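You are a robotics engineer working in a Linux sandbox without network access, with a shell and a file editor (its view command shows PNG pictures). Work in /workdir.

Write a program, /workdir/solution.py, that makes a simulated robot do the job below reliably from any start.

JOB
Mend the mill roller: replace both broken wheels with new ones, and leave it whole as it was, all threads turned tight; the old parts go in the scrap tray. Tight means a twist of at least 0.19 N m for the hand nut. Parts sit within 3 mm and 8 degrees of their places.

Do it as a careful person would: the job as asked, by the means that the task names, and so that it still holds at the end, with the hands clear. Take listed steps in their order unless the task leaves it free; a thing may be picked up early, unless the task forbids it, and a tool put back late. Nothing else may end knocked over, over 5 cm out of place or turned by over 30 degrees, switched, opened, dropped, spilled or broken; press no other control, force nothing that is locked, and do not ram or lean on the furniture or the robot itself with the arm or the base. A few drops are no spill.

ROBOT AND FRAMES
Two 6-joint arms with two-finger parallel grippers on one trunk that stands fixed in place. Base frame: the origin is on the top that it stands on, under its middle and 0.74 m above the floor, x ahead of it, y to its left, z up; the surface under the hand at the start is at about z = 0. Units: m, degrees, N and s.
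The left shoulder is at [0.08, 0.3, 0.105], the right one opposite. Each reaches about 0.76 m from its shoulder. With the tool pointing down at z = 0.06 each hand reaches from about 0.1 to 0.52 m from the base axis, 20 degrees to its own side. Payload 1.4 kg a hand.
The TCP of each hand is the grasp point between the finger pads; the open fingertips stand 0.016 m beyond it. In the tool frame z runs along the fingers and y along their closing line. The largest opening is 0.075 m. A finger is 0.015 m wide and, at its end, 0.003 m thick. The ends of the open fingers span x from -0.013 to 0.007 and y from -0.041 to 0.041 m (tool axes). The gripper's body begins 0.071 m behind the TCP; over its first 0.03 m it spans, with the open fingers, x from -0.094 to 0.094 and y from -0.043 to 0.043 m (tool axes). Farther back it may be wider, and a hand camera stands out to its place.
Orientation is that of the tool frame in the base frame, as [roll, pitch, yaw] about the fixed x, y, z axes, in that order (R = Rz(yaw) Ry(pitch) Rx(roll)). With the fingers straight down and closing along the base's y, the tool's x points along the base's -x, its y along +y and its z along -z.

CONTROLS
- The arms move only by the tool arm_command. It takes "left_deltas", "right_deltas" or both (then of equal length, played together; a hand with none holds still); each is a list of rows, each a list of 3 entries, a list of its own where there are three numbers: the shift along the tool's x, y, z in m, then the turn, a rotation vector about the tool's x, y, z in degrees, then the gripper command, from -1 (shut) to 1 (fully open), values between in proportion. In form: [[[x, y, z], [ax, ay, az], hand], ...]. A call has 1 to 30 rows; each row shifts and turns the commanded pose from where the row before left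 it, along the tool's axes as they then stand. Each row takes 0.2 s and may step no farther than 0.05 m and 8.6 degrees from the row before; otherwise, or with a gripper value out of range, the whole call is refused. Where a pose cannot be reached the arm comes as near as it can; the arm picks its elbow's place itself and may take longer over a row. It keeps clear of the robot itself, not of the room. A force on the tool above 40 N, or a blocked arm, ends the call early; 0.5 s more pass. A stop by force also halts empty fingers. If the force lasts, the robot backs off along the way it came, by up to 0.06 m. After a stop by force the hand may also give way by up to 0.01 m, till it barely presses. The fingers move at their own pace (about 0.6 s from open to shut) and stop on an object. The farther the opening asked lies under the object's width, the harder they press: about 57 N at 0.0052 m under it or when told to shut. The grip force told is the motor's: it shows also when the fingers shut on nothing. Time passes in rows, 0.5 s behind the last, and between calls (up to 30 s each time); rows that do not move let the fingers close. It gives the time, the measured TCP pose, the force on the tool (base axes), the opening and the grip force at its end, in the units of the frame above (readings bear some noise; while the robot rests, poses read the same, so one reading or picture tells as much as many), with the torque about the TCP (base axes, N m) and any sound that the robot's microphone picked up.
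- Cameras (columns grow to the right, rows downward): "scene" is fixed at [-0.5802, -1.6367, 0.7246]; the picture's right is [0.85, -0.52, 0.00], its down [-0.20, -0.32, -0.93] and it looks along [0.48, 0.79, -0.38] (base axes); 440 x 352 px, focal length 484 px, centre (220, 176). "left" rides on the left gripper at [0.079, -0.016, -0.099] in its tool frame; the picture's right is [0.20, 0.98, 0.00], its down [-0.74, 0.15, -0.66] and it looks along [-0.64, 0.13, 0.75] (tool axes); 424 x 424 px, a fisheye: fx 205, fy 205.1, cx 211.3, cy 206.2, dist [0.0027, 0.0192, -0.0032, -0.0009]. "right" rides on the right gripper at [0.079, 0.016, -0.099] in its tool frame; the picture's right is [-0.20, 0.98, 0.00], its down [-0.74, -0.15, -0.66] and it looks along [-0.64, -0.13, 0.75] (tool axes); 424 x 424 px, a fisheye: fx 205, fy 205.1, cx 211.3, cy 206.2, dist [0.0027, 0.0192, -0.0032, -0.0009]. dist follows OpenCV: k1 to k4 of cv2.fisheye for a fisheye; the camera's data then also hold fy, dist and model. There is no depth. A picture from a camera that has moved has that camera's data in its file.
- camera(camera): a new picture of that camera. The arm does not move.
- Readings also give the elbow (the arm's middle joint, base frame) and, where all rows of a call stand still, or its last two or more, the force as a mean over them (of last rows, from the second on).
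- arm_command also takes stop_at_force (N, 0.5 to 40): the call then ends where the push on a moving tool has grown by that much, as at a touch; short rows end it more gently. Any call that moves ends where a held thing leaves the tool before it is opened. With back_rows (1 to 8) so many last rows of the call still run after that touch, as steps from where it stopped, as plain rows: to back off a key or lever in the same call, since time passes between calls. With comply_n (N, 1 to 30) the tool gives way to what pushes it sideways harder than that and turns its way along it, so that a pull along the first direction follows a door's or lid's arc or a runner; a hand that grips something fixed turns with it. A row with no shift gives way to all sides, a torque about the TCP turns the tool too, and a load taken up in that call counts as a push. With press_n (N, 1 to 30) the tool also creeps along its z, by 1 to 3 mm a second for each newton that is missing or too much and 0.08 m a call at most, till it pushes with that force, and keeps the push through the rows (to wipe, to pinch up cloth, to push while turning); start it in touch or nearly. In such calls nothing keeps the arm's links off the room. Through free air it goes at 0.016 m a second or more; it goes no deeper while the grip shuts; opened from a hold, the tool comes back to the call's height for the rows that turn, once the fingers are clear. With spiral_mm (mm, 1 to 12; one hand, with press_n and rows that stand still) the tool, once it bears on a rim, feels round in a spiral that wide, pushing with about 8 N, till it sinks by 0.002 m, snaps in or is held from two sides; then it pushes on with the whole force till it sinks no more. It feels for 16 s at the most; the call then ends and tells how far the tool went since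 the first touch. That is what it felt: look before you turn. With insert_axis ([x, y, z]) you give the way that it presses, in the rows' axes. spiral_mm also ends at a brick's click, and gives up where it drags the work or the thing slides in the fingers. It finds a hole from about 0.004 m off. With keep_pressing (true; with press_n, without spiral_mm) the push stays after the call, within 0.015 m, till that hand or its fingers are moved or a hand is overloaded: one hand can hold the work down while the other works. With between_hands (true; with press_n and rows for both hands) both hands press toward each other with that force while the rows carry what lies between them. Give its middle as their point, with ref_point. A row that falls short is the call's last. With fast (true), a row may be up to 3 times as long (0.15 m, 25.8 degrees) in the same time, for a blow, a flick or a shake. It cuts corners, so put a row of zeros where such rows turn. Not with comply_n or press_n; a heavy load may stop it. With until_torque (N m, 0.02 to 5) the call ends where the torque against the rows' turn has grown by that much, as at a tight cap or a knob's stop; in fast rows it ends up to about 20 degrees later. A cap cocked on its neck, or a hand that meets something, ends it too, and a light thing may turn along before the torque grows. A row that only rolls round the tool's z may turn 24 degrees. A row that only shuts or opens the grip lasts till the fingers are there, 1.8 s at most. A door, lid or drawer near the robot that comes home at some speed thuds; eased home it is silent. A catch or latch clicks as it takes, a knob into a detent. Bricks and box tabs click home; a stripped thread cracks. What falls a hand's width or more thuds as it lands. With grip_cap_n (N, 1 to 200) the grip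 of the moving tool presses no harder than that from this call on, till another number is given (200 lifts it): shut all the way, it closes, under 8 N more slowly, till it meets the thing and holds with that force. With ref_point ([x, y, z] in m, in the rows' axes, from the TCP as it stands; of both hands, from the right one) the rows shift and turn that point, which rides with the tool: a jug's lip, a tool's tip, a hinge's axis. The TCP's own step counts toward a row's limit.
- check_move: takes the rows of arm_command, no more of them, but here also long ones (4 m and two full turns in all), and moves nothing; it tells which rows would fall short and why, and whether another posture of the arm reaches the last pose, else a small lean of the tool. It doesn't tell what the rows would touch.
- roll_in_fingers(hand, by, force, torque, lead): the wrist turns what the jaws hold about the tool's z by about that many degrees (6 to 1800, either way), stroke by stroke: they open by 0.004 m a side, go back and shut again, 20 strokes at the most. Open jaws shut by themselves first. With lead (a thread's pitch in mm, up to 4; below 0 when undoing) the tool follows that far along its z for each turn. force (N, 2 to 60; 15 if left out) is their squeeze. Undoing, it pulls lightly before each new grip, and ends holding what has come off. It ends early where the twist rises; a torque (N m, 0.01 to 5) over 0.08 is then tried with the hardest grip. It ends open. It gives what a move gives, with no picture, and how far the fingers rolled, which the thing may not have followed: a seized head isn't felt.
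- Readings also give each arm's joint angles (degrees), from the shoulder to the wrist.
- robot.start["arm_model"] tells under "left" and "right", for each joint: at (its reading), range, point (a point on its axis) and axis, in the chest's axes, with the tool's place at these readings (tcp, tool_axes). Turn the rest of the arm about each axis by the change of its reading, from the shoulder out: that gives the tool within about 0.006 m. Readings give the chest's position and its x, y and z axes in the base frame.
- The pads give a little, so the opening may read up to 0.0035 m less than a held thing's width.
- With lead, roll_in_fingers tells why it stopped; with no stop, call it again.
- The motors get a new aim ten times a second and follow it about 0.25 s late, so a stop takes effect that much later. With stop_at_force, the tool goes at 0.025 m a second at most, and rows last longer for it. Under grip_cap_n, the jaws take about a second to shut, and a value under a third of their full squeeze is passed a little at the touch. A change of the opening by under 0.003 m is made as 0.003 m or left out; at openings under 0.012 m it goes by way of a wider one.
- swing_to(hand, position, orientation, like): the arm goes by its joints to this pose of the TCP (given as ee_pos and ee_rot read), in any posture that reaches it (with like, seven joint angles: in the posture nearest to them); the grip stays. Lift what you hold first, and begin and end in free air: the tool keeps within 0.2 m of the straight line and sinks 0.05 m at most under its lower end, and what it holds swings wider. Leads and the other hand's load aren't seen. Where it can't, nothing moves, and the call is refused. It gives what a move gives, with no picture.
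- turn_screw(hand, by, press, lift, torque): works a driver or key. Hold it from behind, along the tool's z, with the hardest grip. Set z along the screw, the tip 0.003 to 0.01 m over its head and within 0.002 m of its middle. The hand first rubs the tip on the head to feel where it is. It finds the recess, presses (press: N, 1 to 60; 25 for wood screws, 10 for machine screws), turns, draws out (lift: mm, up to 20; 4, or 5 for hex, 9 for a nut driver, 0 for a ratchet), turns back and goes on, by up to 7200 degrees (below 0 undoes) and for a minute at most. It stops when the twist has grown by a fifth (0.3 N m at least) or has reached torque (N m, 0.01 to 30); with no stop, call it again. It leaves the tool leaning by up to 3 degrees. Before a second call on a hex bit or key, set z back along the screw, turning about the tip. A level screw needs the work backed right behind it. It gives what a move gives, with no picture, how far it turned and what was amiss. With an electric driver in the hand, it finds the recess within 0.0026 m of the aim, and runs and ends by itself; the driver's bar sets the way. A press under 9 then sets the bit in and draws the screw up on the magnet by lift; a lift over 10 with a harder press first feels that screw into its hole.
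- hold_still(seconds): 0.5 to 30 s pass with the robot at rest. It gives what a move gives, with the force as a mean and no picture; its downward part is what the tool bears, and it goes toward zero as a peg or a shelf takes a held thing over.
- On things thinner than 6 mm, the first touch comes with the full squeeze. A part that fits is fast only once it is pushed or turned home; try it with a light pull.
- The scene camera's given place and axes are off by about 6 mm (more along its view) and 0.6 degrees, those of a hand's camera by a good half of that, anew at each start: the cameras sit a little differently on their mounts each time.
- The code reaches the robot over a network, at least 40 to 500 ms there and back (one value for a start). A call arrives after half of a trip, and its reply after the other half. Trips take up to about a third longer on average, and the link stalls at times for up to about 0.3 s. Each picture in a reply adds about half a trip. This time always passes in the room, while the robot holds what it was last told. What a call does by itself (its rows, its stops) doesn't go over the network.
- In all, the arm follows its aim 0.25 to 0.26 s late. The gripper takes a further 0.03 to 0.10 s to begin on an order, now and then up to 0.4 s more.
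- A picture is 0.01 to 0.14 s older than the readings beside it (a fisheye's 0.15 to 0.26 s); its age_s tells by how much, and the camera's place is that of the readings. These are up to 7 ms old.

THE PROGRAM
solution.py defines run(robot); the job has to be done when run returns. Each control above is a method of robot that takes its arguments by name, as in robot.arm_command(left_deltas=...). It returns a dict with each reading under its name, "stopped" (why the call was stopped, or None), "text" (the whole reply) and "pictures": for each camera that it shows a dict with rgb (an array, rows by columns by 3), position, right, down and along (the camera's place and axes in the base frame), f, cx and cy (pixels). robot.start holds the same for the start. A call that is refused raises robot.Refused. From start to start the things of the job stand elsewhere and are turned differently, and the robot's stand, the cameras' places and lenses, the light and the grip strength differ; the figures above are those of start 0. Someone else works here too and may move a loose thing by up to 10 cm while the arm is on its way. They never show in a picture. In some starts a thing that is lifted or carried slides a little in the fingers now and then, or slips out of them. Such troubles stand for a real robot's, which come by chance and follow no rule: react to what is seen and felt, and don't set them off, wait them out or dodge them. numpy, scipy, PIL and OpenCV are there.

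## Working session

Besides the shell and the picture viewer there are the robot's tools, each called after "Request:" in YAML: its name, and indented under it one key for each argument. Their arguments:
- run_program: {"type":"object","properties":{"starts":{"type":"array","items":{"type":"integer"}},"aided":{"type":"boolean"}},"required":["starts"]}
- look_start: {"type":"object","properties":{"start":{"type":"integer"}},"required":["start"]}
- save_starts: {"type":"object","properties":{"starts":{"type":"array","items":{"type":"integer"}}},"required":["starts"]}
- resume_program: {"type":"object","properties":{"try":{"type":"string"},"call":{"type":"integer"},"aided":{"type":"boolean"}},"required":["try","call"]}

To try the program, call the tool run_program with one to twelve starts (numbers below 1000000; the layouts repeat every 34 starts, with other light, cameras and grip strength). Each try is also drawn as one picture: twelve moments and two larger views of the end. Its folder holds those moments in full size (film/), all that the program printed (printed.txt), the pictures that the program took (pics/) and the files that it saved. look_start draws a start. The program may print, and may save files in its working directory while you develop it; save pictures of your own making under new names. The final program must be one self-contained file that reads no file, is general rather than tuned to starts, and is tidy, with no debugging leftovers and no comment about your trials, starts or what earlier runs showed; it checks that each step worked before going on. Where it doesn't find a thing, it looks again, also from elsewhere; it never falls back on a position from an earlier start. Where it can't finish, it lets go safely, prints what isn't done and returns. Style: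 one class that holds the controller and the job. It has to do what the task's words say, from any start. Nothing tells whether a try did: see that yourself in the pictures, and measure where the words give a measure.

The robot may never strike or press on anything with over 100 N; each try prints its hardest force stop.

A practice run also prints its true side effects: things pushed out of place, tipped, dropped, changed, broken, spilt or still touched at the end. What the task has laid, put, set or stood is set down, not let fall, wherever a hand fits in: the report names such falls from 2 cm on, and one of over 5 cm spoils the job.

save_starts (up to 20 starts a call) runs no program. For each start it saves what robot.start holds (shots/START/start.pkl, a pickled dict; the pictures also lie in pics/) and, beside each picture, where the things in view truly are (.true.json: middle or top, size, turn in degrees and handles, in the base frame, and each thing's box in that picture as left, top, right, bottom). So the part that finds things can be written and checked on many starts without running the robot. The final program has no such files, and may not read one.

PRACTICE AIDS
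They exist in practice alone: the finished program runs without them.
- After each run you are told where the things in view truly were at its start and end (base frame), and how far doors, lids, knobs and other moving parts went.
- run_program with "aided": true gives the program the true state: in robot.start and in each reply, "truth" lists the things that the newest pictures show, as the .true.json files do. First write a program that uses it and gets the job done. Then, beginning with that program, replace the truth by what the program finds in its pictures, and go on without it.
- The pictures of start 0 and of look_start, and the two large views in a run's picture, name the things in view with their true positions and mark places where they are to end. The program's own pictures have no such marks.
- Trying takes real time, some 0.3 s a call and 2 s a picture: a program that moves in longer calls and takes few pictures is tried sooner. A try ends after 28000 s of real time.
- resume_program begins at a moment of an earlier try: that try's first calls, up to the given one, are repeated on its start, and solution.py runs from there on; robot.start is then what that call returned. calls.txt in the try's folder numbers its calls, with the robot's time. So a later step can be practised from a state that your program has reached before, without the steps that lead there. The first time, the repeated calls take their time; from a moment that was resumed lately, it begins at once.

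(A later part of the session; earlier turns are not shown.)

```bash
cd /workdir && cat src/g_job.py
```

```text
    # ------------------------------------------------------------ taking and putting

    def opening(self, kind):
        return min(kind.width + 0.019, FULL_GAP)

    def shaft_lift(self, height):
        """How far a part has to stay level on its way from this height off the shaft."""
        return max(ENTRY - height, 0.02)

    def grasps(self, part, blocks, lift):
        """The strain of each way (heading, lean) to hold a part where it lies, the easiest first."""
        direction, kind = azimuth(self.hand, part.pose[0]), part.kind
        step = 36 if kind is HAND_NUT else 6
        first = direction + wrap(yaw_of(part.pose) - direction, step)
        ways = itertools.product(first + around(108, step), LEANS)
        return sorted((self.strain(grasp(kind, part.pose, heading, lean), blocks, self.opening(kind), lift)
                       + ((lean - 15) / 8) ** 2, heading, lean) for heading, lean in ways)

    def mountings(self, part, hold):
        """The strain of each tool pose that seats a part which is held like this, the easiest first."""
        blocks, gap = self.blocks([self.roller, part]), self.opening(part.kind)
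        tools = [compose(level_pose(self.roller[0], yaw_of(self.roller) + quarter, part.seat), invert(hold))
                 for quarter in range(0, 360, 15 if part.kind is HAND_NUT else 90)]
        lift = self.shaft_lift(part.seat)
        return sorted(((self.strain(tool, blocks, gap, lift), tool) for tool in tools), key=lambda pair: pair[0])

    def best_grasp(self, part, to_mount):
        """The heading and lean that suit both the part's place and, if it can be, the roller."""
        mounted = self.is_mounted(part)
        blocks = self.blocks([part, self.roller] if mounted else [part])
        best = (math.inf,)
        for strain, heading, lean in self.grasps(part, blocks, self.shaft_lift(part.pose[0][2]) if mounted else LIFT):
            if strain >= best[0]:
                break
            if to_mount:
                hold = compose(invert(grasp(part.kind, part.pose, heading, lean)), part.pose)
                strain += min(self.mountings(part, hold)[0][0], REGRASP)
            best = min(best, (strain, heading, lean))
        if best[0] >= 1000:
            self.lose(part, "can't be reached")
        return best[1:]

    def seize(self, part, pose, lift):
        """Goes down to this grasp from above it, shuts the fingers on the part and lifts it."""
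        kind = part.kind
        aim = shifted(pose, 0.0045 * UP) if kind.on_ledge else pose
        self.move(aim, stride=0.012, rest=1)
        self.settle(aim)
        if apart(self.tool(), aim)[0] > 0.004:
            self.barred.append(aim)
        else:
            if kind.on_ledge:
                self.fingers(kind.width + 0.007)
                self.press(2, rows=5)
                part.pose = shifted(part.pose, np.clip((self.tool()[0] - pose[0])[2], -0.004, 0.004) * UP)
            if abs(self.fingers(0, GRIP_FORCE) - kind.width) < 0.004:
                self.take(part)
            else:
                self.fingers(self.opening(kind))
        self.rise(pose, lift, stride=0.012, rest=1)
        if not self.held:
            self.lose(part, "was missed by the fingers")

    def take(self, part):
        """Notes how a part sits in the shut fingers, which have drawn it to their middle."""
        position, axes = compose(invert(self.tool()), part.pose)
        self.held, part.hold = part, (position * [1, 0, 1], axes)

    def take_off(self, part, to_mount):
        """Draws the topmost part off the shaft."""
        lift = HOVER - part.pose[0][2]
        pose = grasp(part.kind, part.pose, *self.best_grasp(part, to_mount))
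        above = self.eased(shifted(pose, lift * UP))
        self.fingers(self.opening(part.kind))
        self.travel(above, rest=1)
        self.settle(above, MM)
        self.seize(part, pose, lift)

    def pick(self, part, to_mount):
        """Takes a loose part, aiming by a picture from above it and another from close by."""
        kind = part.kind
        self.fingers(self.opening(kind))
        for height in (LIFT, LIFT / 2):
            way = self.best_grasp(part, to_mount and part.exact)
            self.travel(shifted(grasp(kind, part.pose, *way), height * UP))
            view = self.note(self.look())
            pose = self.locate(view, kind, part.pose, 0.006, 6) if part.exact else None
            if pose is None and height == LIFT:
                places = [place for place in self.sightings(part) if np.linalg.norm(place - part.pose[0]) < 0.04]
                pose = self.locate(view, kind, level_pose((places or part.pose)[0]), 0.01, kind.period / 2)
            if pose is None:
                self.lose(part, "is not where it was")
            part.pose, part.exact = levelled(pose), True
        self.seize(part, grasp(kind, part.pose, *way), LIFT)

    def take_up(self, part, to_mount):
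        if not self.is_mounted(part):
            self.pick(part, to_mount)
        elif part.kind is HAND_NUT:
            self.unscrew(part)
        else:
            self.take_off(part, to_mount)

    def let_go(self, height):
        """Opens the fingers round a part that stands at this height."""
        part, self.held = self.held, None
        part.pose, part.exact = levelled(compose(self.tool(), part.hold), height), True
        self.fingers(float(self.read("finger_gap")) + 0.014)

    def easiest_tool(self, place):
        """The strain and tool pose of the easiest way to stand the held part at this place."""
        part, blocks = self.held, self.blocks()
        usual = azimuth(self.hand, place) - heading_of(compose(level_pose(place), invert(part.hold)))
        tools = [compose((place, about_z(usual + roll)), invert(part.hold)) for roll in around(90, 15)]
        return min(((self.strain(tool, blocks, self.opening(part.kind), LIFT), tool) for tool in tools),
                   key=lambda pair: pair[0])

    def set_down(self, tool, floor):
        self.move(shifted(tool, 0.009 * UP), stride=0.015, rest=1)
        self.settle(shifted(tool, 0.009 * UP), 2 * MM, 1)
        self.press(4)
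        self.let_go(floor)
        self.rise(self.tool(), 0.05)

    def is_free(self, place):
        others = [part.pose[0] for part in self.parts if part.pose is not None and part is not self.held]
        return (chart_value(self.chart, self.chart.bare, place) > self.held.kind.radius + 0.018
                and all(np.linalg.norm((place - other)[:2]) > 0.085 for other in others))

    def park(self):
        """Stands the held part on a bare piece of the table."""
        for _ in range(6):
            home = azimuth(self.hand, self.roller[0])
            places = sorted((((radius - 0.27) / 0.06) ** 2 + ((direction - home) / 50) ** 2, direction, radius)
                            for direction, radius in grid(around(130, 5), np.arange(0.18, 0.46, 0.02)))
            best = (math.inf,)
            for cost, direction, radius in places:
                place = FOOT[self.hand] + about_z(direction) @ [radius, 0, 0]
                if cost < best[0] and self.is_free(place):
                    strain, tool = self.easiest_tool(place)
                    crowding = max(0, 1 - chart_value(self.chart, self.chart.bare, place) / 0.07) * 4
                    best = min(best, (cost + 2 * strain + crowding, place, tool), key=lambda option: option[0])
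            if best[0] >= 1000:
                self.survey(0.2, 15)
                continue
            _, place, tool = best
            self.travel(shifted(tool, LIFT * UP))
            self.note(self.look())
            if self.is_free(place):
                return self.set_down(tool, 0.0)
        raise RuntimeError("there is no room on the table")

    def scrap(self):
        """Lays the held wheel in the empty half of the tray."""
        for survey in SURVEYS:
            if self.tray is not None:
                halves = [self.tray[0] + side * 0.035 * self.tray[1][:, 0] + TRAY_FLOOR * UP for side in (-1, 1)]
                options = [(*self.easiest_tool(place), place) for place in halves if self.is_tray_floor(place)]
                if options:
                    _, tool, place = min(options, key=lambda option: option[0])
                    self.travel(shifted(tool, LIFT * UP))
                    self.note(self.look())
                    if self.is_tray_floor(place):
                        return self.set_down(tool, TRAY_FLOOR)
            self.survey(*survey)
        raise RuntimeError("no room in the scrap tray was found")

    def is_tray_floor(self, place):
        points = place + np.concatenate([ring(radius, 16)[0] for radius in (0.012, 0.02, 0.03)])
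        return is_red(chart_value(self.chart, self.chart.tint, points)).mean() > 0.8

    def is_in_tray(self, part):
        return self.tray is not None and (np.abs(compose(invert(self.tray), part.pose)[0][:2]) < TRAY[:2]).all()

    def hover_over_shaft(self, part, doubted):
        """Holds the part over the shaft; False if it has to be taken anew.

        The hold as it was taken is truer than its picture, unless that differs much or the hold is doubted.
        """
        for _ in range(3):
            strain, seated = self.mountings(part, part.hold)[0]
            if strain >= REGRASP:
                return False
            self.travel(self.eased(shifted(seated, (HOVER - part.seat) * UP)))
            hold = self.seen_hold(part)
            distance, angle = apart(hold, part.hold)
            if distance < 0.0035 and angle < 6 and not doubted:
                return True
            part.hold, doubted = hold, False
        return False

    def height_of(self, part):
        return compose(self.tool(), part.hold)[0][2]

    def slide_on(self, part):
        """Slides the held part down the shaft to its seat; False if it has to be taken anew."""
        for twist in (0, 3, -3):
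            if not self.hover_over_shaft(part, twist != 0):
                return False
            seated = swung(self.mountings(part, part.hold)[0][1], self.roller[0], twist)
            self.settle(shifted(seated, (HOVER - 0.006 - part.seat) * UP), 0.8 * MM)
            over_square = shifted(seated, (ENTRY - part.seat) * UP)
            self.move(over_square, stride=0.008, rest=1)
            self.settle(over_square, tries=2)
            self.press(6, rows=10)
            if self.height_of(part) > SHAFT_TOP - 0.005:
                self.press(8, rows=4, spiral_mm=3)
            if self.height_of(part) < SHAFT_TOP - 0.005:
                if self.height_of(part) > part.seat + 0.008:
                    self.move(shifted(seated, 0.005 * UP), stride=0.01, rest=1)
                self.press(6)
                if self.height_of(part) < part.seat + 0.003:
                    self.let_go(part.seat)
                    part.pose = levelled(self.roller, part.seat)
                    self.rise(self.tool(), HOVER - part.seat, stride=0.02)
                    return True
            self.rise(self.tool(), HOVER - self.height_of(part), stride=0.012)
        return False

    # ------------------------------------------------------------ the hand nut

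    def free_swing(self, tool, rise):
        """The widest range of headings through which this tool pose can be swung round the shaft."""
        blocks = self.blocks([self.roller])
        headings = azimuth(self.hand, self.roller[0]) + around(85, 2.5)
        poses = [swung(tool, self.roller[0], heading - heading_of(tool)) for heading in headings]
        free = [max(self.risk(shifted(pose, lift * UP), blocks, NUT_OPENING) for lift in (0, rise)) < 4 for pose in poses]
        return max((headings[run][[0, -1]] for run in ndimage.find_objects(ndimage.label(free)[0])),
                   key=np.ptp, default=headings[[0, 0]])

    def nut_range(self):
        """The lean and the headings between which the hand can best turn the nut."""
        options = []
        for lean in LEANS[LEANS.index(10):]:
            swings = [self.free_swing(grasp(HAND_NUT, level_pose(self.roller[0], 0, NUT_SEAT), heading, lean), 0.015)
                      for heading in (0, 36)]
            low, high = max(swing[0] for swing in swings), min(swing[1] for swing in swings)
            options.append((high - low - 2 * abs(lean - 15), lean, low, high))
        _, lean, low, high = max(options)
        if high - low < 37:
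            raise RuntimeError("there is no room to turn the hand nut")
        return lean, low, high

    def nut_grasp(self, nut, lean, near):
        """The grasp whose heading is nearest to this one; the nut is held along a lobe or against one."""
        return grasp(HAND_NUT, nut.pose, near + wrap(yaw_of(nut.pose) - near, 36), lean)

    def swing(self, angle, lead=0.0):
        """The poses of the tool on its way round the shaft, along a thread of this lead."""
        return [shifted(swung(self.tool(), self.roller[0], part), part / 360 * lead * UP)
                for part in np.linspace(0, angle, 2 + int(abs(angle) / 7.2))[1:]]

    def sight_nut(self, nut):
        """Takes the nut's turn and height on its thread from a picture, and refines the shaft's place by it."""
        pose = self.locate(self.look(), HAND_NUT, nut.pose, 0.0024, 18, (1, 1, 1.5, 0.5, 0.5, 5))
        if pose is not None:
            shift = 0.2 * (pose[0] - self.roller[0]) * [1, 1, 0]
            self.roller = shifted(self.roller, shift)
            for part in filter(self.is_mounted, self.parts):
                part.pose = shifted(part.pose, shift)
            nut.pose = level_pose(self.roller[0], yaw_of(pose), np.clip(pose[0][2], NUT_SEAT, STUD_TOP))

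    def grip_nut(self, nut, lean, near):
        """Swings the open fingers round the nut to this heading or so, and shuts them on it."""
        aim = self.nut_grasp(nut, lean, near)
        self.move(*self.swing(self.turn_left(heading_of(aim)))[:-1], aim, rest=2)
        self.sight_nut(nut)
        self.settle(self.nut_grasp(nut, lean, heading_of(aim)), 1.2 * MM, 2)
        if abs(self.fingers(0, NUT_FORCE) - HAND_NUT.width) > 0.005:
            self.leave_nut()
            self.lose(nut, "was missed by the fingers")

    def turn_nut(self, nut, angle, rest=0, **options):
        """Turns the gripped nut along its thread; tells why it was stopped, if so."""
        start = self.tool()
        stopped = self.send(self.steps(self.swing(angle, PITCH)) + [STILL] * rest, **options)
        turned = angle + wrap(heading_of(self.tool()) - heading_of(start) - angle)
        nut.pose = level_pose(self.roller[0], yaw_of(nut.pose) + turned, nut.pose[0][2] + turned / 360 * PITCH)
        return stopped

    def turn_left(self, heading):
        """The turn from the tool's heading to this one."""
        return wrap(heading - heading_of(self.tool()))

    def nut_is_free(self):
        """Pulls lightly at the gripped nut; if the thread holds, the hand comes back."""
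        start, pulled = self.tool()[0][2], 0.0
        for pull in (0.005, 0.004, 0.004):
            self.send(self.steps([shifted(self.tool(), pull * UP)]) + [STILL] * 2)
            pulled += pull
            risen, force = self.tool()[0][2] - start, -self.read("force")[2]
            if risen > 0.55 * pulled and force < 8:
                return True
            if risen < 0.45 * pulled and force > 8:
                break
        if risen > 0.005:
            return True
        self.move(shifted(self.tool(), -pulled * UP))
        return False

    def reach_nut(self, nut, lean):
        """Brings the open fingers down round the nut from above."""
        pose = self.nut_grasp(nut, lean, azimuth(self.hand, self.roller[0]))
        self.fingers(NUT_OPENING)
        if np.linalg.norm((self.tool()[0] - pose[0])[:2]) > 0.02:
            above = self.eased(shifted(pose, 0.035 * UP))
            self.travel(above)
            self.settle(above, MM)
            self.move(pose, stride=0.012)

    def leave_nut(self):
        self.fingers(NUT_OPENING)
        self.move(*self.swing(self.turn_left(azimuth(self.hand, self.roller[0]))))
        self.rise(self.tool(), 0.04, stride=0.015)

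    def unscrew(self, nut):
        lean, low, high = self.nut_range()
        self.reach_nut(nut, lean)
        for _ in range(STROKES):
            self.grip_nut(nut, lean, low + 18)
            self.turn_nut(nut, self.turn_left(high), rest=1)
            hold = compose(invert(self.tool()), nut.pose)
            if nut.pose[0][2] > NUT_SEAT + 0.005 and self.nut_is_free():
                nut.pose = compose(self.tool(), hold)
                self.take(nut)
                return self.rise(self.tool(), 0.015, stride=0.01)
            self.fingers(NUT_OPENING)
        raise RuntimeError("the hand nut does not come off")

    def start_thread(self, nut):
        """Sets the held nut on the stud and turns it until the thread holds it; it takes only when well centred."""
        for attempt, offset in enumerate([np.zeros(3), *ring(0.0015, 4)[0]]):
            if not self.hover_over_shaft(nut, attempt == 2):
                return False
            centre = self.roller[0] + offset
            level = compose(level_pose(centre, 0, STUD_TOP), invert(nut.hold))
            low, high = self.free_swing(level, 0.008)
            poses = [swung(level, centre, heading - heading_of(level))
                     for heading in np.linspace(high, low, 2 + int((high - low) / 20))]
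            self.move(shifted(poses[0], 0.008 * UP), rest=1)
            self.settle(shifted(poses[0], 0.004 * UP))
            self.press(4)
            for pose in poses[1:]:
                self.press(4, rows=2, poses=[shifted(pose, (self.tool()[0] - pose[0]) * UP)])
            nut.pose = level_pose(self.roller[0], yaw_of(compose(self.tool(), nut.hold)), STUD_TOP)
            if not self.nut_is_free():
                self.held = None
                return True
            self.rise(self.tool(), 0.004)
        return False

    def tighten(self, nut):
        """Runs the nut down its thread and turns it on until it takes well over the twist asked for."""
        lean, low, high = self.nut_range()
        self.reach_nut(nut, lean)
        running = [0.1]
        for _ in range(STROKES):
            self.grip_nut(nut, lean, high - 18)
            if not self.turn_nut(nut, self.turn_left(low), rest=1, until_torque=0.2):
                running.append(self.read("ft_torque")[2])
            elif nut.pose[0][2] < NUT_SEAT + 0.003:
                self.fingers(0)
                while self.turn_left(low) < -3:
                    self.turn_nut(nut, -3, rest=2)
                    if self.read("ft_torque")[2] > max(np.median(running), 0.1) + TIGHT:
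                        return self.leave_nut()
            self.fingers(NUT_OPENING)
        raise RuntimeError("the hand nut does not get tight")

    # ------------------------------------------------------------ the job

    def take_stock(self):
        """Looks over the table for the new wheels, the tray and whatever stands in the way."""
        self.survey(*SURVEYS[0])
        for part in self.parts:
            self.find(part)
        return True

    def remove(self, part):
        """Takes a part off the roller, and lays it in the tray or on the table."""
        if not self.held:
            self.find(part)
            if part.kind is OLD_WHEEL and self.is_in_tray(part):
                return True
            self.take_up(part, False)
        (self.scrap if part.kind is OLD_WHEEL else self.park)()
        return True

    def mount(self, part):
        """Puts a part on the roller; if it doesn't go on, it is set down to be taken anew."""
        self.find(part)
        if not self.is_seated(part):
            if not self.held:
                self.take_up(part, True)
            if not (self.start_thread if part.kind is HAND_NUT else self.slide_on)(part):
                self.park()
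                return False
        if part.kind is HAND_NUT:
            self.tighten(part)
        return True

    def withdraw(self):
        """Sets down what is still held, and takes the hand up and away from the work."""
        if self.held:
            self.park()
        self.fingers(FULL_GAP)
        if self.roller is not None:
            self.travel(self.perch(azimuth(self.hand, self.roller[0]), 0.18, 0.28))
        return True

    def persist(self, step):
        """Tries a step until it tells that it is done; False if it can't be done."""
        for _ in range(12):
            try:
                if step():
                    return True
            except (InterruptedError, self.robot.Refused) as trouble:
                print(f"Trying again: {trouble}")
            except RuntimeError as trouble:
                print(f"Giving up: {trouble}")
                break
        return False

    def mend(self):
        pile, new_wheels = self.parts[:len(PILE)], self.parts[len(PILE):]
        rebuilt = sorted([part for part in pile if part.kind is not OLD_WHEEL] + new_wheels, key=lambda part: part.seat)
        tasks = [("raise the arms", self.raise_arms), ("find the roller", self.find_roller),
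                 ("find the new wheels", self.take_stock),
                 *((f"take off the {part.kind.name}", partial(self.remove, part)) for part in pile),
                 *((f"put on the {part.kind.name}", partial(self.mount, part)) for part in rebuilt)]
        while tasks and self.persist(tasks[0][1]):
            del tasks[0]
        left = [name for name, _ in tasks] + ([] if self.persist(self.withdraw) else ["take the hand clear"])
        print(f"Not done: {', '.join(left)}." if left else "The roller is mended.")


def run(robot):
    RollerRepair(robot).mend()
```

```bash
cd /workdir && cat src/cd_calibration.py src/d_space.py src/e_motion.py
```

```text
# ---------------------------------------------------------------- calibration

def seated_nuts(view, error):
    """Yields the poses of knobs that are seen at the height of the roller's hand nut."""
    camera, usable = true_camera(view, error), open_mask(view, error)
    blue = usable & is_blue(tints(view, wood_colour([view], error)))
    for contour in cv2.findContours(blue.astype(np.uint8), cv2.RETR_EXTERNAL, cv2.CHAIN_APPROX_NONE)[0]:
        rim = on_level(view, camera, contour[:, 0], NUT_SEAT + 0.022)
        middle, radius = cv2.minEnclosingCircle((rim[:, :2] / MM).astype(np.float32))
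        if 16 < radius < 45 and len(rim) > 40:
            for height in (0, -0.02, 0.02):
                start = on_level(view, camera, pixels(view, camera, np.r_[MM * np.array(middle), NUT_SEAT + 0.022]),
                                 NUT_SEAT + 0.022 + height)
                pose = search_pose(view, camera, nut_outline, level_pose(start, 0, NUT_SEAT + height),
                                   MM * grid(around(9, 1.5), around(9, 1.5), around(7, 7)), around(36, 6), usable)
                fit = fit_pose(view, camera, nut_outline, pose, [5, 5, 10, 2, 2, 5], usable)
                if fit.share > 0.6 and fit.good > 25:
                    yield fit.pose
                    break


def mount_error(views):
    """How the camera truly sits, from the open fingers, which stand alike in all the views."""
    view = SimpleNamespace(**{**vars(views[0]), "rgb": np.median([view.rgb for view in views], axis=0)})
    shifts = MM * grid(around(9, 1), around(9, 1), around(18, 3))
    seen = search_pose(view, view.mount, finger_outline, level_pose((0, 0)), shifts, [0], lens_mask(view))
    sight = (view, lambda x: true_mount(view, x), finger_outline, lens_mask(view))
    error = 0 * ERROR_SPREAD
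    error[11:14] = -seen[0] / MM
    return fit_edges([sight], error, ERROR_SPREAD, (3, 2, 2), 0 * error).x, sight


def calibration(views):
    """The arm's errors and the poses of the roller and its nut, or None if the views don't bear them out."""
    error, finger_sight = mount_error(views)
    nut = next(seated_nuts(views[0], error), None)
    if nut is None:
        return None
    masks = [open_mask(view, error) for view in views]
    shifts = MM * grid(around(24, 4), around(24, 4), around(12, 12))
    stand = search_pose(views[0], true_camera(views[0], error), stand_outline, level_pose(nut[0]), shifts,
                        around(88, 4), masks[0], blur=2)

    def stand_at(x):
        return nudged(levelled(stand, 0.0), np.r_[x[21:24], 0, 0, x[24]])

    def nut_at(x):
        return compose(stand_at(x), (MM * x[25:28] + NUT_SEAT * UP, about_z(x[28])))

    def sights(place, outline, count):
        return [(view, lambda x, view=view: compose(invert(place(x)), true_camera(view, x)), outline, mask)
                for view, mask in zip(views[:count], masks)]

    x = np.r_[error, 0, 0, stand[0][2] / MM, np.zeros(5)]
    offset = compose(invert(nut_at(x)), nut)
    x[25:] = *(offset[0] / MM), yaw_of(offset)
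    prior = np.r_[np.zeros(28), x[28]]
    spread = np.r_[ERROR_SPREAD, 50, 50, 0.1, 10, 0.1, 0.1, 0.1, 10]
    for count, reaches in ((1, (6, 5, 3)), (4, (8, 6, 4)), (len(views), (8, 5, 3, 2))):
        fit = fit_edges([finger_sight, *sights(stand_at, stand_outline, count), *sights(nut_at, nut_outline, count)],
                        x, spread, reaches, prior)
        x = fit.x
    if min(fit.shares.get(tag, 0) for tag in ("plate", "flange", "nut")) < 0.6:
        return None
    return x[:21], levelled(stand_at(x), 0.0), levelled(nut_at(x), NUT_SEAT)


# ---------------------------------------------------------------- the chart of the table top

CELL = 0.004
REACH = 0.68


def new_chart(centre):
    """What was last seen at each cell of the table's plane, and from where."""
    side = around(REACH, CELL)
    cells = (grid(side, side, [0.0]) + centre).reshape(len(side), len(side), 3)
    return SimpleNamespace(cells=cells, tint=0 * cells, eyes=cells + UP, seen=np.zeros(cells.shape[:2], bool))


def chart_value(chart, layer, points):
    index = np.rint((points[..., :2] - chart.cells[0, 0, :2]) / CELL).astype(int).clip(0, len(layer) - 1)
    return layer[index[..., 0], index[..., 1]]


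def lifted_cells(chart, where, height):
    """Where the things that were seen at these cells lie, if they are this high."""
    cells, eyes = chart.cells[where], chart.eyes[where]
    return cells + (eyes - cells) * height / eyes[..., 2:]


def disc(radius):
    return (np.linalg.norm(grid(*[around(radius, CELL)] * 2), axis=1) <= radius).reshape(-1, len(around(radius, CELL)))


def note_view(chart, view, wood, hiders):
    """Enters a picture; hiders are the upright cylinders (centre, radius, bottom, top) in the way."""
    eye = view.camera[0]
    shown = np.linalg.norm(chart.cells - eye, axis=-1) < 2.5 * eye[2]
    shown[shown] = within(view.usable, pixels(view, view.camera, chart.cells[shown]))
    for centre, *size in hiders:
        shown[shown] = ~behind(eye, chart.cells[shown], *size, centre[:2])
    chart.tint[shown] = sample(tints(view, wood), pixels(view, view.camera, chart.cells[shown]))
    chart.eyes[shown] = eye
    chart.seen |= shown


def update_distances(chart, known):
    """Each cell's distance from anything but bare table, and from big things that aren't known."""
    other = ndimage.binary_opening(chart.seen & ~is_table(chart.tint), np.ones((2, 2)))
    chart.bare = CELL * ndimage.distance_transform_edt(chart.seen & ~other)
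    strange = other & ~known & ~is_red(chart.tint)
    core = CELL * ndimage.distance_transform_edt(strange) > 0.04
    big = ndimage.binary_dilation(core, np.ones((3, 3)), 18, strange)
    chart.open = CELL * ndimage.distance_transform_edt(~big) if big.any() else np.ones(big.shape)


def patches(chart, kind, known):
    """The places where the chart shows a lone patch of this part's colour and size, the likeliest first."""
    counted = chart.seen & ~known
    inner, outer = disc(kind.radius), disc(kind.radius + 0.034)
    outer &= np.pad(~disc(kind.radius + 0.018), (len(outer) - len(disc(kind.radius + 0.018))) // 2, constant_values=True)

    def share(mask, kernel, least):
        hits, total = (cv2.filter2D(layer.astype(np.float32), -1, kernel.astype(np.float32))
                       for layer in (counted & mask, counted))
        return hits / np.maximum(total, least * kernel.sum())

    background = share(is_table(chart.tint) | is_red(chart.tint), outer, 0.3)
    score = cv2.GaussianBlur(share(kind.colour(chart.tint), inner, 0.7) + background - 1, (0, 0), 1)
    peaks = (score == ndimage.maximum_filter(score, 13)) & (score > 0.25) & (chart.open > 0)
    return list(lifted_cells(chart, peaks, 0.6 * kind.height)[np.argsort(-score[peaks])])


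def tray_pose(chart):
    labels, count = ndimage.label(ndimage.binary_opening(chart.seen & is_red(chart.tint), np.ones((2, 2))))
    for label in range(1, count + 1):
        if (labels == label).sum() * CELL ** 2 > 0.01:
            foot, rim = (cv2.convexHull((lifted_cells(chart, labels == label, height)[:, :2] / MM).astype(np.float32))
                         for height in (0, TRAY[2]))
            middle, size, yaw = cv2.minAreaRect(cv2.intersectConvexConvex(foot, rim)[1])
            if np.abs(MM * np.sort(size)[::-1] - 2 * np.array(TRAY[:2])).max() < 0.02:
                return level_pose(MM * np.array(middle), yaw + 90 * (size[0] < size[1]))
    return None


def hopper_pose(views, wood, centre):
    """The hopper has the table's colour; it is known by its rim, a square brighter than all around it."""
    side, near = around(0.95, 2 * CELL), around(0.22, 2 * CELL)
    cells = (grid(side, side, [HOPPER[1]]) + centre).reshape(len(side), len(side), 3)
    spots = [pixels(view, view.camera, cells) for view in views]
    shown = np.array([within(view.usable, uv) for view, uv in zip(views, spots)])[..., None]
    tint = (shown * [sample(tints(view, wood), uv) for view, uv in zip(views, spots)]).sum(0) / shown.sum(0).clip(1)
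    wooden = (np.abs(tint[..., :2]).max(-1) < 0.2) & (tint[..., 2] > -0.6) & shown.any((0, -1))
    bright = (tint[..., 2] - np.abs(tint[..., 1])).clip(-1, 0.5)
    best = 0.14, None
    for yaw in range(0, 90, 4):
        beyond = [(grid(near, near, [0]) @ about_z(yaw + quarter))[:, 0].reshape(len(near), -1) - HOPPER[0]
                  for quarter in range(0, 360, 90)]
        steps = [-np.sign(beyond[k]) * (np.abs(beyond[k]) < 0.025) * (np.maximum(beyond[k - 1], beyond[k - 3]) < -0.02)
                 for k in range(4)]
        inside = np.max(beyond, 0) < -0.01
        score = (np.min([cv2.filter2D(bright, -1, 2 * step / np.abs(step).sum()) for step in steps], 0)
                 - 2 * cv2.filter2D(1.0 - wooden, -1, inside / inside.sum()))
        if score.max() > best[0]:
            best = score.max(), level_pose(cells.reshape(-1, 3)[score.argmax()], yaw)
    return best[1]


# ---------------------------------------------------------------- room for the arm

# Spheres (x, y, z, radius in mm, tool axes) that cover a shut finger and the rest of the hand.
FINGER_SPHERES = MM * np.array([[4, 2, 14, 2], [-4, 2, 14, 2], [2, 3, 2, 4], [-14, 2, 2, 3], [0, 4, -12, 6],
                                [-26, 3, -12, 4], [-2, 8, -28, 8], [-38, 4, -26, 5], [-4, 14, -48, 11],
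                                [-28, 8, -48, 11], [-50, 4, -44, 8], [-4, 14, -64, 11]])
BODY_SPHERES = MM * np.array([*([x, y, -86, 15] for x in (-79, -50, -20, 10, 35) for y in (-28, 0, 28)),
                              [-44, 0, -125, 45], [-44, 0, -170, 45], [45, 0, -125, 20], [72, 0, -150, 30]])
# The robot keeps the line of its upper arm out of these spheres round the right hand.
SELF_SPHERES = MM * np.array([[72, 20, -151, 81], [-5, -55, -62, 66], [-5, 55, -62, 66]])
CAMERA_RADIUS = 0.022
LINK_RADIUS = 0.04
# How far an unknown thing may overhang its foot, by height; none stands higher than the last one.
OVERHANG = ((0.0, 0.14, 0.16, 0.2, 0.27, 0.3), (0.0, 0.07, 0.07, 0.0, 0.0, -0.1))


def block(pose, radius, top, half=(0.0, 0.0)):
    """An upright box with rounded corners that stands on the table."""
    return [*pose[0][:2], *pose[1][:2, 0], *half, radius, top]


def tray_walls(tray):
    return [block(compose(tray, level_pose(side * np.array(middle))), 0.002, TRAY[2], half) for side in (-1, 1)
            for middle, half in (((TRAY[0] - 0.002, 0), (0, TRAY[1])), ((0, TRAY[1] - 0.002), (TRAY[0], 0)))]


def block_distances(points, blocks):
    """The distance of each point from the nearest of the blocks."""
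    x, y, cosine, sine, half_x, half_y, radius, top = np.array(blocks).T
    dx, dy = points[:, :1] - x, points[:, 1:2] - y
    aside = np.hypot(np.maximum(np.abs(cosine * dx + sine * dy) - half_x, 0),
                     np.maximum(np.abs(cosine * dy - sine * dx) - half_y, 0)) - radius
    above = points[:, 2:] - top
    return np.where((aside > 0) & (above > 0), np.hypot(aside, above), np.maximum(aside, above)).min(1)


POLE = [block(level_pose((0, 0)), 0.052, 0.06), block(level_pose((0, 0)), 0.045, 0.11),
        block(level_pose((-0.07, 0)), 0.025, 1.0, (0.065, 0))]


# ---------------------------------------------------------------- the controller and the job

LEANS = range(-15, 45, 5)
LIFT = 0.06
SURVEYS = ((0.16, 0), (0.24, 15), (0.13, -15), (0.2, 0))
HOVER = STUD_TOP + 0.012
ENTRY = SHAFT_TOP + 0.004
REGRASP = 30
GRIP_FORCE = 40
NUT_FORCE = 30
NUT_OPENING = 0.062
STROKES = 150
TIGHT = 0.45


class RollerRepair:
    """Does the job with one arm (self.hand), which it drives in true poses.

    A step that went wrong but can be tried again raises InterruptedError, one that can't RuntimeError.
    """

    def __init__(self, robot):
        self.robot = robot
        self.readings = robot.start
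        self.arms = {}
        for self.hand in HANDS:
            mount = compose(invert(self.reading()), camera_pose(robot.start["pictures"][self.hand]))
            self.arms[self.hand] = SimpleNamespace(gap=FULL_GAP, mount=mount, error=0 * ERROR_SPREAD)
        self.roller = self.tray = self.hopper = self.chart = self.wood = self.held = None
        self.parts = [new_part(kind, seat) for kind, seat in PILE]
        self.parts += [new_part(NEW_WHEEL, seat) for kind, seat in reversed(PILE) if kind is OLD_WHEEL]
        self.barred, self.mirages = [], []

    # ------------------------------------------------------------ motion

    @property
    def arm(self):
        return self.arms[self.hand]

    def read(self, name):
        return np.array(self.readings[f"{self.hand}_{name}"])

    def reading(self):
        return self.read("ee_pos"), Rotation.from_euler("xyz", self.read("ee_rot"), degrees=True).as_matrix()

    def tool(self):
        """The tool's true pose, as far as the calibration knows it."""
        return true_tool(self.hand, joint_angles(self.hand, self.reading()), self.arm.error)

    def motor_pose(self, pose):
        """What the readings show when the tool truly has this pose."""
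        q = motor_angles(self.hand, pose, self.arm.error)
        if q is None:
            raise InterruptedError("a pose is out of reach")
        return arm_chain(self.hand, q)[3]

    def rows(self, steps):
        grip = float(np.clip(2 * self.arm.gap / FULL_GAP - 1, -1, 1))
        return [[list(map(float, shift)), list(map(float, spin)), grip] for shift, spin in steps]

    def send(self, steps, **options):
        """Plays (shift, turn) steps with the present opening; tells why they were stopped, if so."""
        rows = self.rows(steps)
        for first in range(0, len(rows), 30):
            self.readings = self.robot.arm_command(**{f"{self.hand}_deltas": rows[first:first + 30]}, **options)
            stopped = self.readings["stopped"]
            if self.held and ("left the tool" in (stopped or "") or self.read("finger_gap") < 0.024):
                self.lose(self.held, "slipped out of the fingers")
            if stopped:
                return stopped
        return None

    def lose(self, part, how):
        """Notes that a part is not where it was thought to be, so that it will be looked for."""
        place = compose(self.tool(), part.hold)[0] if part is self.held else part.pose[0]
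        if not part.exact:
            self.mirages.append(place)
        self.held, part.pose, part.last_place = None, None, place * [1, 1, 0]
        raise InterruptedError(f"the {part.kind.name} {how}")

    def path(self, poses, stride):
        """The poses, at most a stride apart, from the tool's present one through these."""
        corners = [self.tool(), *poses]
        return corners[:1] + [pose for start, goal in zip(corners, poses) for pose in sweep(self.hand, start, goal, stride)]

    def steps(self, poses, stride=0.03):
        path = [self.reading()] + [self.motor_pose(pose) for pose in self.path(poses, stride)[1:]]
        moves = [compose(invert(before), after) for before, after in zip(path, path[1:])]
        return [(shift, turn_vector(spin)) for shift, spin in moves]

    def move(self, *poses, stride=0.03, rest=0):
        """Moves through the poses, then stands still for rest rows; backs out if something holds the arm."""
        path = self.path(poses, stride)
        stopped = self.send(self.steps(poses, stride) + [STILL] * rest)
        out_of_reach = any("out of reach" in key for key in self.readings)
        if stopped or apart(self.tool(), poses[-1])[0] > (0.008 if out_of_reach else 0.025):
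            self.barred.append(poses[-1])
            if not stopped and not out_of_reach:
                passed = path[:max(1, np.argmin([apart(self.tool(), pose)[0] for pose in path]))]
                self.send(self.steps(passed[:-7:-1], stride))
            raise InterruptedError(stopped or "the arm does not get to a pose")

    def rise(self, pose, height, **options):
        """Goes straight up from a pose; on the last stretch the hand leans outward if its joints need that."""
        upright = [shifted(pose, (height - HOVER + ENTRY) * UP)] if height > HOVER - ENTRY else []
        self.move(*upright, self.eased(shifted(pose, height * UP)), **options)

    def settle(self, pose, tolerance=0.5 * MM, tries=3):
        """Takes out what friction and sag leave between the tool and the pose, unless something is in the way."""
        for _ in range(tries):
            distance, angle = apart(self.tool(), pose)
            if distance < tolerance and angle < tolerance / MM or np.linalg.norm(self.read("force")) > 16:
                break
            self.move(pose, rest=1)

    def press(self, force, rows=8, poses=(), **options):
        """Creeps straight down until the tool bears on something with this force, also on its way through poses."""
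        way = compose(invert(self.reading()), self.motor_pose(shifted(self.tool(), -0.02 * UP)))[0]
        self.send(self.steps(poses) + [STILL] * rows, press_n=force, insert_axis=(way / np.linalg.norm(way)).tolist(), **options)

    def fingers(self, gap, force=200):
        self.arm.gap = min(gap, FULL_GAP)
        self.send([STILL] * 2, grip_cap_n=force)
        return float(self.read("finger_gap"))

    def eased(self, pose):
        """The pose, leaning outward by as little more as the arm's joints allow."""
        outward = about_z(azimuth(self.hand, pose[0]))
        poses = [(pose[0], outward @ about_y(-lean) @ outward.T @ pose[1]) for lean in range(0, 50, 2)]
        return max(poses, key=lambda leaning: min(4, joint_margin(motor_angles(self.hand, leaning, self.arm.error))))

    def perch(self, direction, radius, height, roll=0, lean=15):
        """A pose in the air, given round the arm's foot."""
        return self.eased((FOOT[self.hand] + about_z(direction) @ [radius, 0, height],
                           about_z(direction) @ about_y(-lean) @ about_z(roll) @ POINT_DOWN))

    # ------------------------------------------------------------ keeping clear

    def flat_blocks(self):
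        return POLE + [block(self.roller, 0.003, PLATE[2], PLATE[:2]),
                       *(block(level_pose(FOOT[hand]), 0.012, 0.005, (0.036, 0.1)) for hand in HANDS)]

    def blocks(self, spare=()):
        """The known obstacles, without the parts or the roller that are to be touched."""
        def counts(thing):
            return not any(thing is other for other in spare)

        blocks = self.flat_blocks() + [block(level_pose(FOOT[hand]), *((0.05, 0.145) if hand == self.hand else (0.08, 1.0)))
                                       for hand in HANDS]
        if counts(self.roller):
            blocks += [block(self.roller, 0.012, STUD_TOP), block(self.roller, 0.029, PILE[-1][1])]
        if self.tray is not None:
            blocks += tray_walls(self.tray)
        if self.hopper is not None:
            blocks += [block(self.hopper, 0.01, HOPPER[1], [HOPPER[0] - 0.015] * 2)]
        return blocks + [block(part.pose, part.kind.radius, part.pose[0][2] + part.kind.height) for part in self.parts
                         if part.pose is not None and part is not self.held and counts(part)
                         and (counts(self.roller) or not self.is_mounted(part))]

    def is_mounted(self, part):
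        return (part is not self.held and part.pose is not None
                and np.linalg.norm((part.pose[0] - self.roller[0])[:2]) < 0.008)

    def is_seated(self, part):
        return self.is_mounted(part) and part.pose[0][2] < part.seat + 0.004

    def risk(self, pose, blocks, gap=None, berth=0.025):
        """Grows as the arm comes near its joint limits, itself, known obstacles or big unknown things."""
        q = motor_angles(self.hand, pose, self.arm.error)
        margin = joint_margin(q)
        if margin < 1:
            return math.inf
        shoulder, elbow, wrist, read = arm_chain(self.hand, q)
        finger = FINGER_SPHERES + [0, (self.read("finger_gap") if gap is None else gap) / 2, 0, 0]
        spheres = [[*self.arm.mount[0], CAMERA_RADIUS], *BODY_SPHERES, *finger, *finger * [1, -1, 1, 1]]
        if self.held:
            points = ring(self.held.kind.radius - 0.004, 8)[0] + 0.004 * UP
            spheres += [[*self.held.hold[0] + self.held.hold[1] @ point, 0.004] for point in points]
        spheres = np.array(spheres)
        links = np.concatenate([np.linspace(shoulder, elbow, 5)[3:], np.linspace(elbow, wrist, 4)[1:]])
        points = np.concatenate([pose[0] + spheres[:, :3] @ pose[1].T, links])
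        radii = np.r_[spheres[:, 3], [LINK_RADIUS] * len(links)]
        known = min((block_distances(points, blocks) - radii).min(), (points[:, 2] - radii)[:1 + len(BODY_SPHERES)].min())
        unknown = (chart_value(self.chart, self.chart.open, points) - radii
                   - np.interp(points[:, 2] - radii / 2, *OVERHANG)).min()
        centres = read[0] + SELF_SPHERES[:, :3] * [1, INWARD[self.hand], 1] @ read[1].T
        own = (np.linalg.norm(centres - np.linspace(shoulder, elbow, 14)[:, None], axis=-1) - SELF_SPHERES[:, 3]).min()
        barred = any(distance < 0.02 and angle < 12 for distance, angle in (apart(pose, other) for other in self.barred))
        return (max(0, 8 - margin) ** 2 / 16 + (max(0, berth - known) / 0.01) ** 2 + max(0, 1 - unknown / 0.02) ** 2
                + 2 * max(0, 2.5 - own / 0.01) ** 2 + 50 * barred + 1000 * (known < 0 or own < -0.003))

    def travel(self, goal, rest=2):
        """Goes to the goal by the quickest of the safe ways over a few poses above both ends."""
        nodes, blocks = [self.tool(), goal], self.blocks()
        for pose in nodes[:2]:
            direction, radius = azimuth(self.hand, pose[0]), np.linalg.norm((pose[0] - FOOT[self.hand])[:2])
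            nodes += [shifted(pose, rise * UP) for rise in (0.05, 0.215 - pose[0][2]) if rise > 0.02]
            nodes += [self.perch(direction, reach, height)
                      for reach in (0.17, 0.3, min(radius, 0.42)) for height in (0.13, 0.235)]
        nodes = nodes[:2] + [pose for pose in nodes[2:] if self.risk(pose, blocks) < 1000]

        def least(a, b):
            distance, angle = apart(nodes[a], nodes[b])
            return max(distance / 0.03, angle / 7.5)

        queue, done = [(0.0, 0.0, True, [0])], set()
        while queue:
            _, cost, checked, path = heapq.heappop(queue)
            if path[-1] in done:
                continue
            if not checked:
                poses = sweep(self.hand, nodes[path[-2]], nodes[path[-1]], 0.02)
                cost += sum(0.67 + 2 * self.risk(pose, blocks, berth=0.04) for pose in poses) + 0.5
                if cost < math.inf:
                    heapq.heappush(queue, (cost + least(path[-1], 1), cost, True, path))
            elif path[-1] == 1:
                return self.move(*(nodes[index] for index in path[1:]), rest=rest)
            else:
                done.add(path[-1])
                for index in set(range(len(nodes))) - done:
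                    heapq.heappush(queue, (cost + least(path[-1], index) + least(index, 1), cost, False, path + [index]))
        raise InterruptedError("no way leads to a pose")

    def strain(self, pose, blocks, gap, lift):
        """How bad a place to work at this is, with the way up from it."""
        roll = wrap(heading_of(pose) - azimuth(self.hand, pose[0]))
        if abs(roll) > 115:
            return math.inf
        return (roll / 40) ** 2 + sum(self.risk(shifted(pose, rise * UP), blocks, gap) for rise in (0, lift))
```

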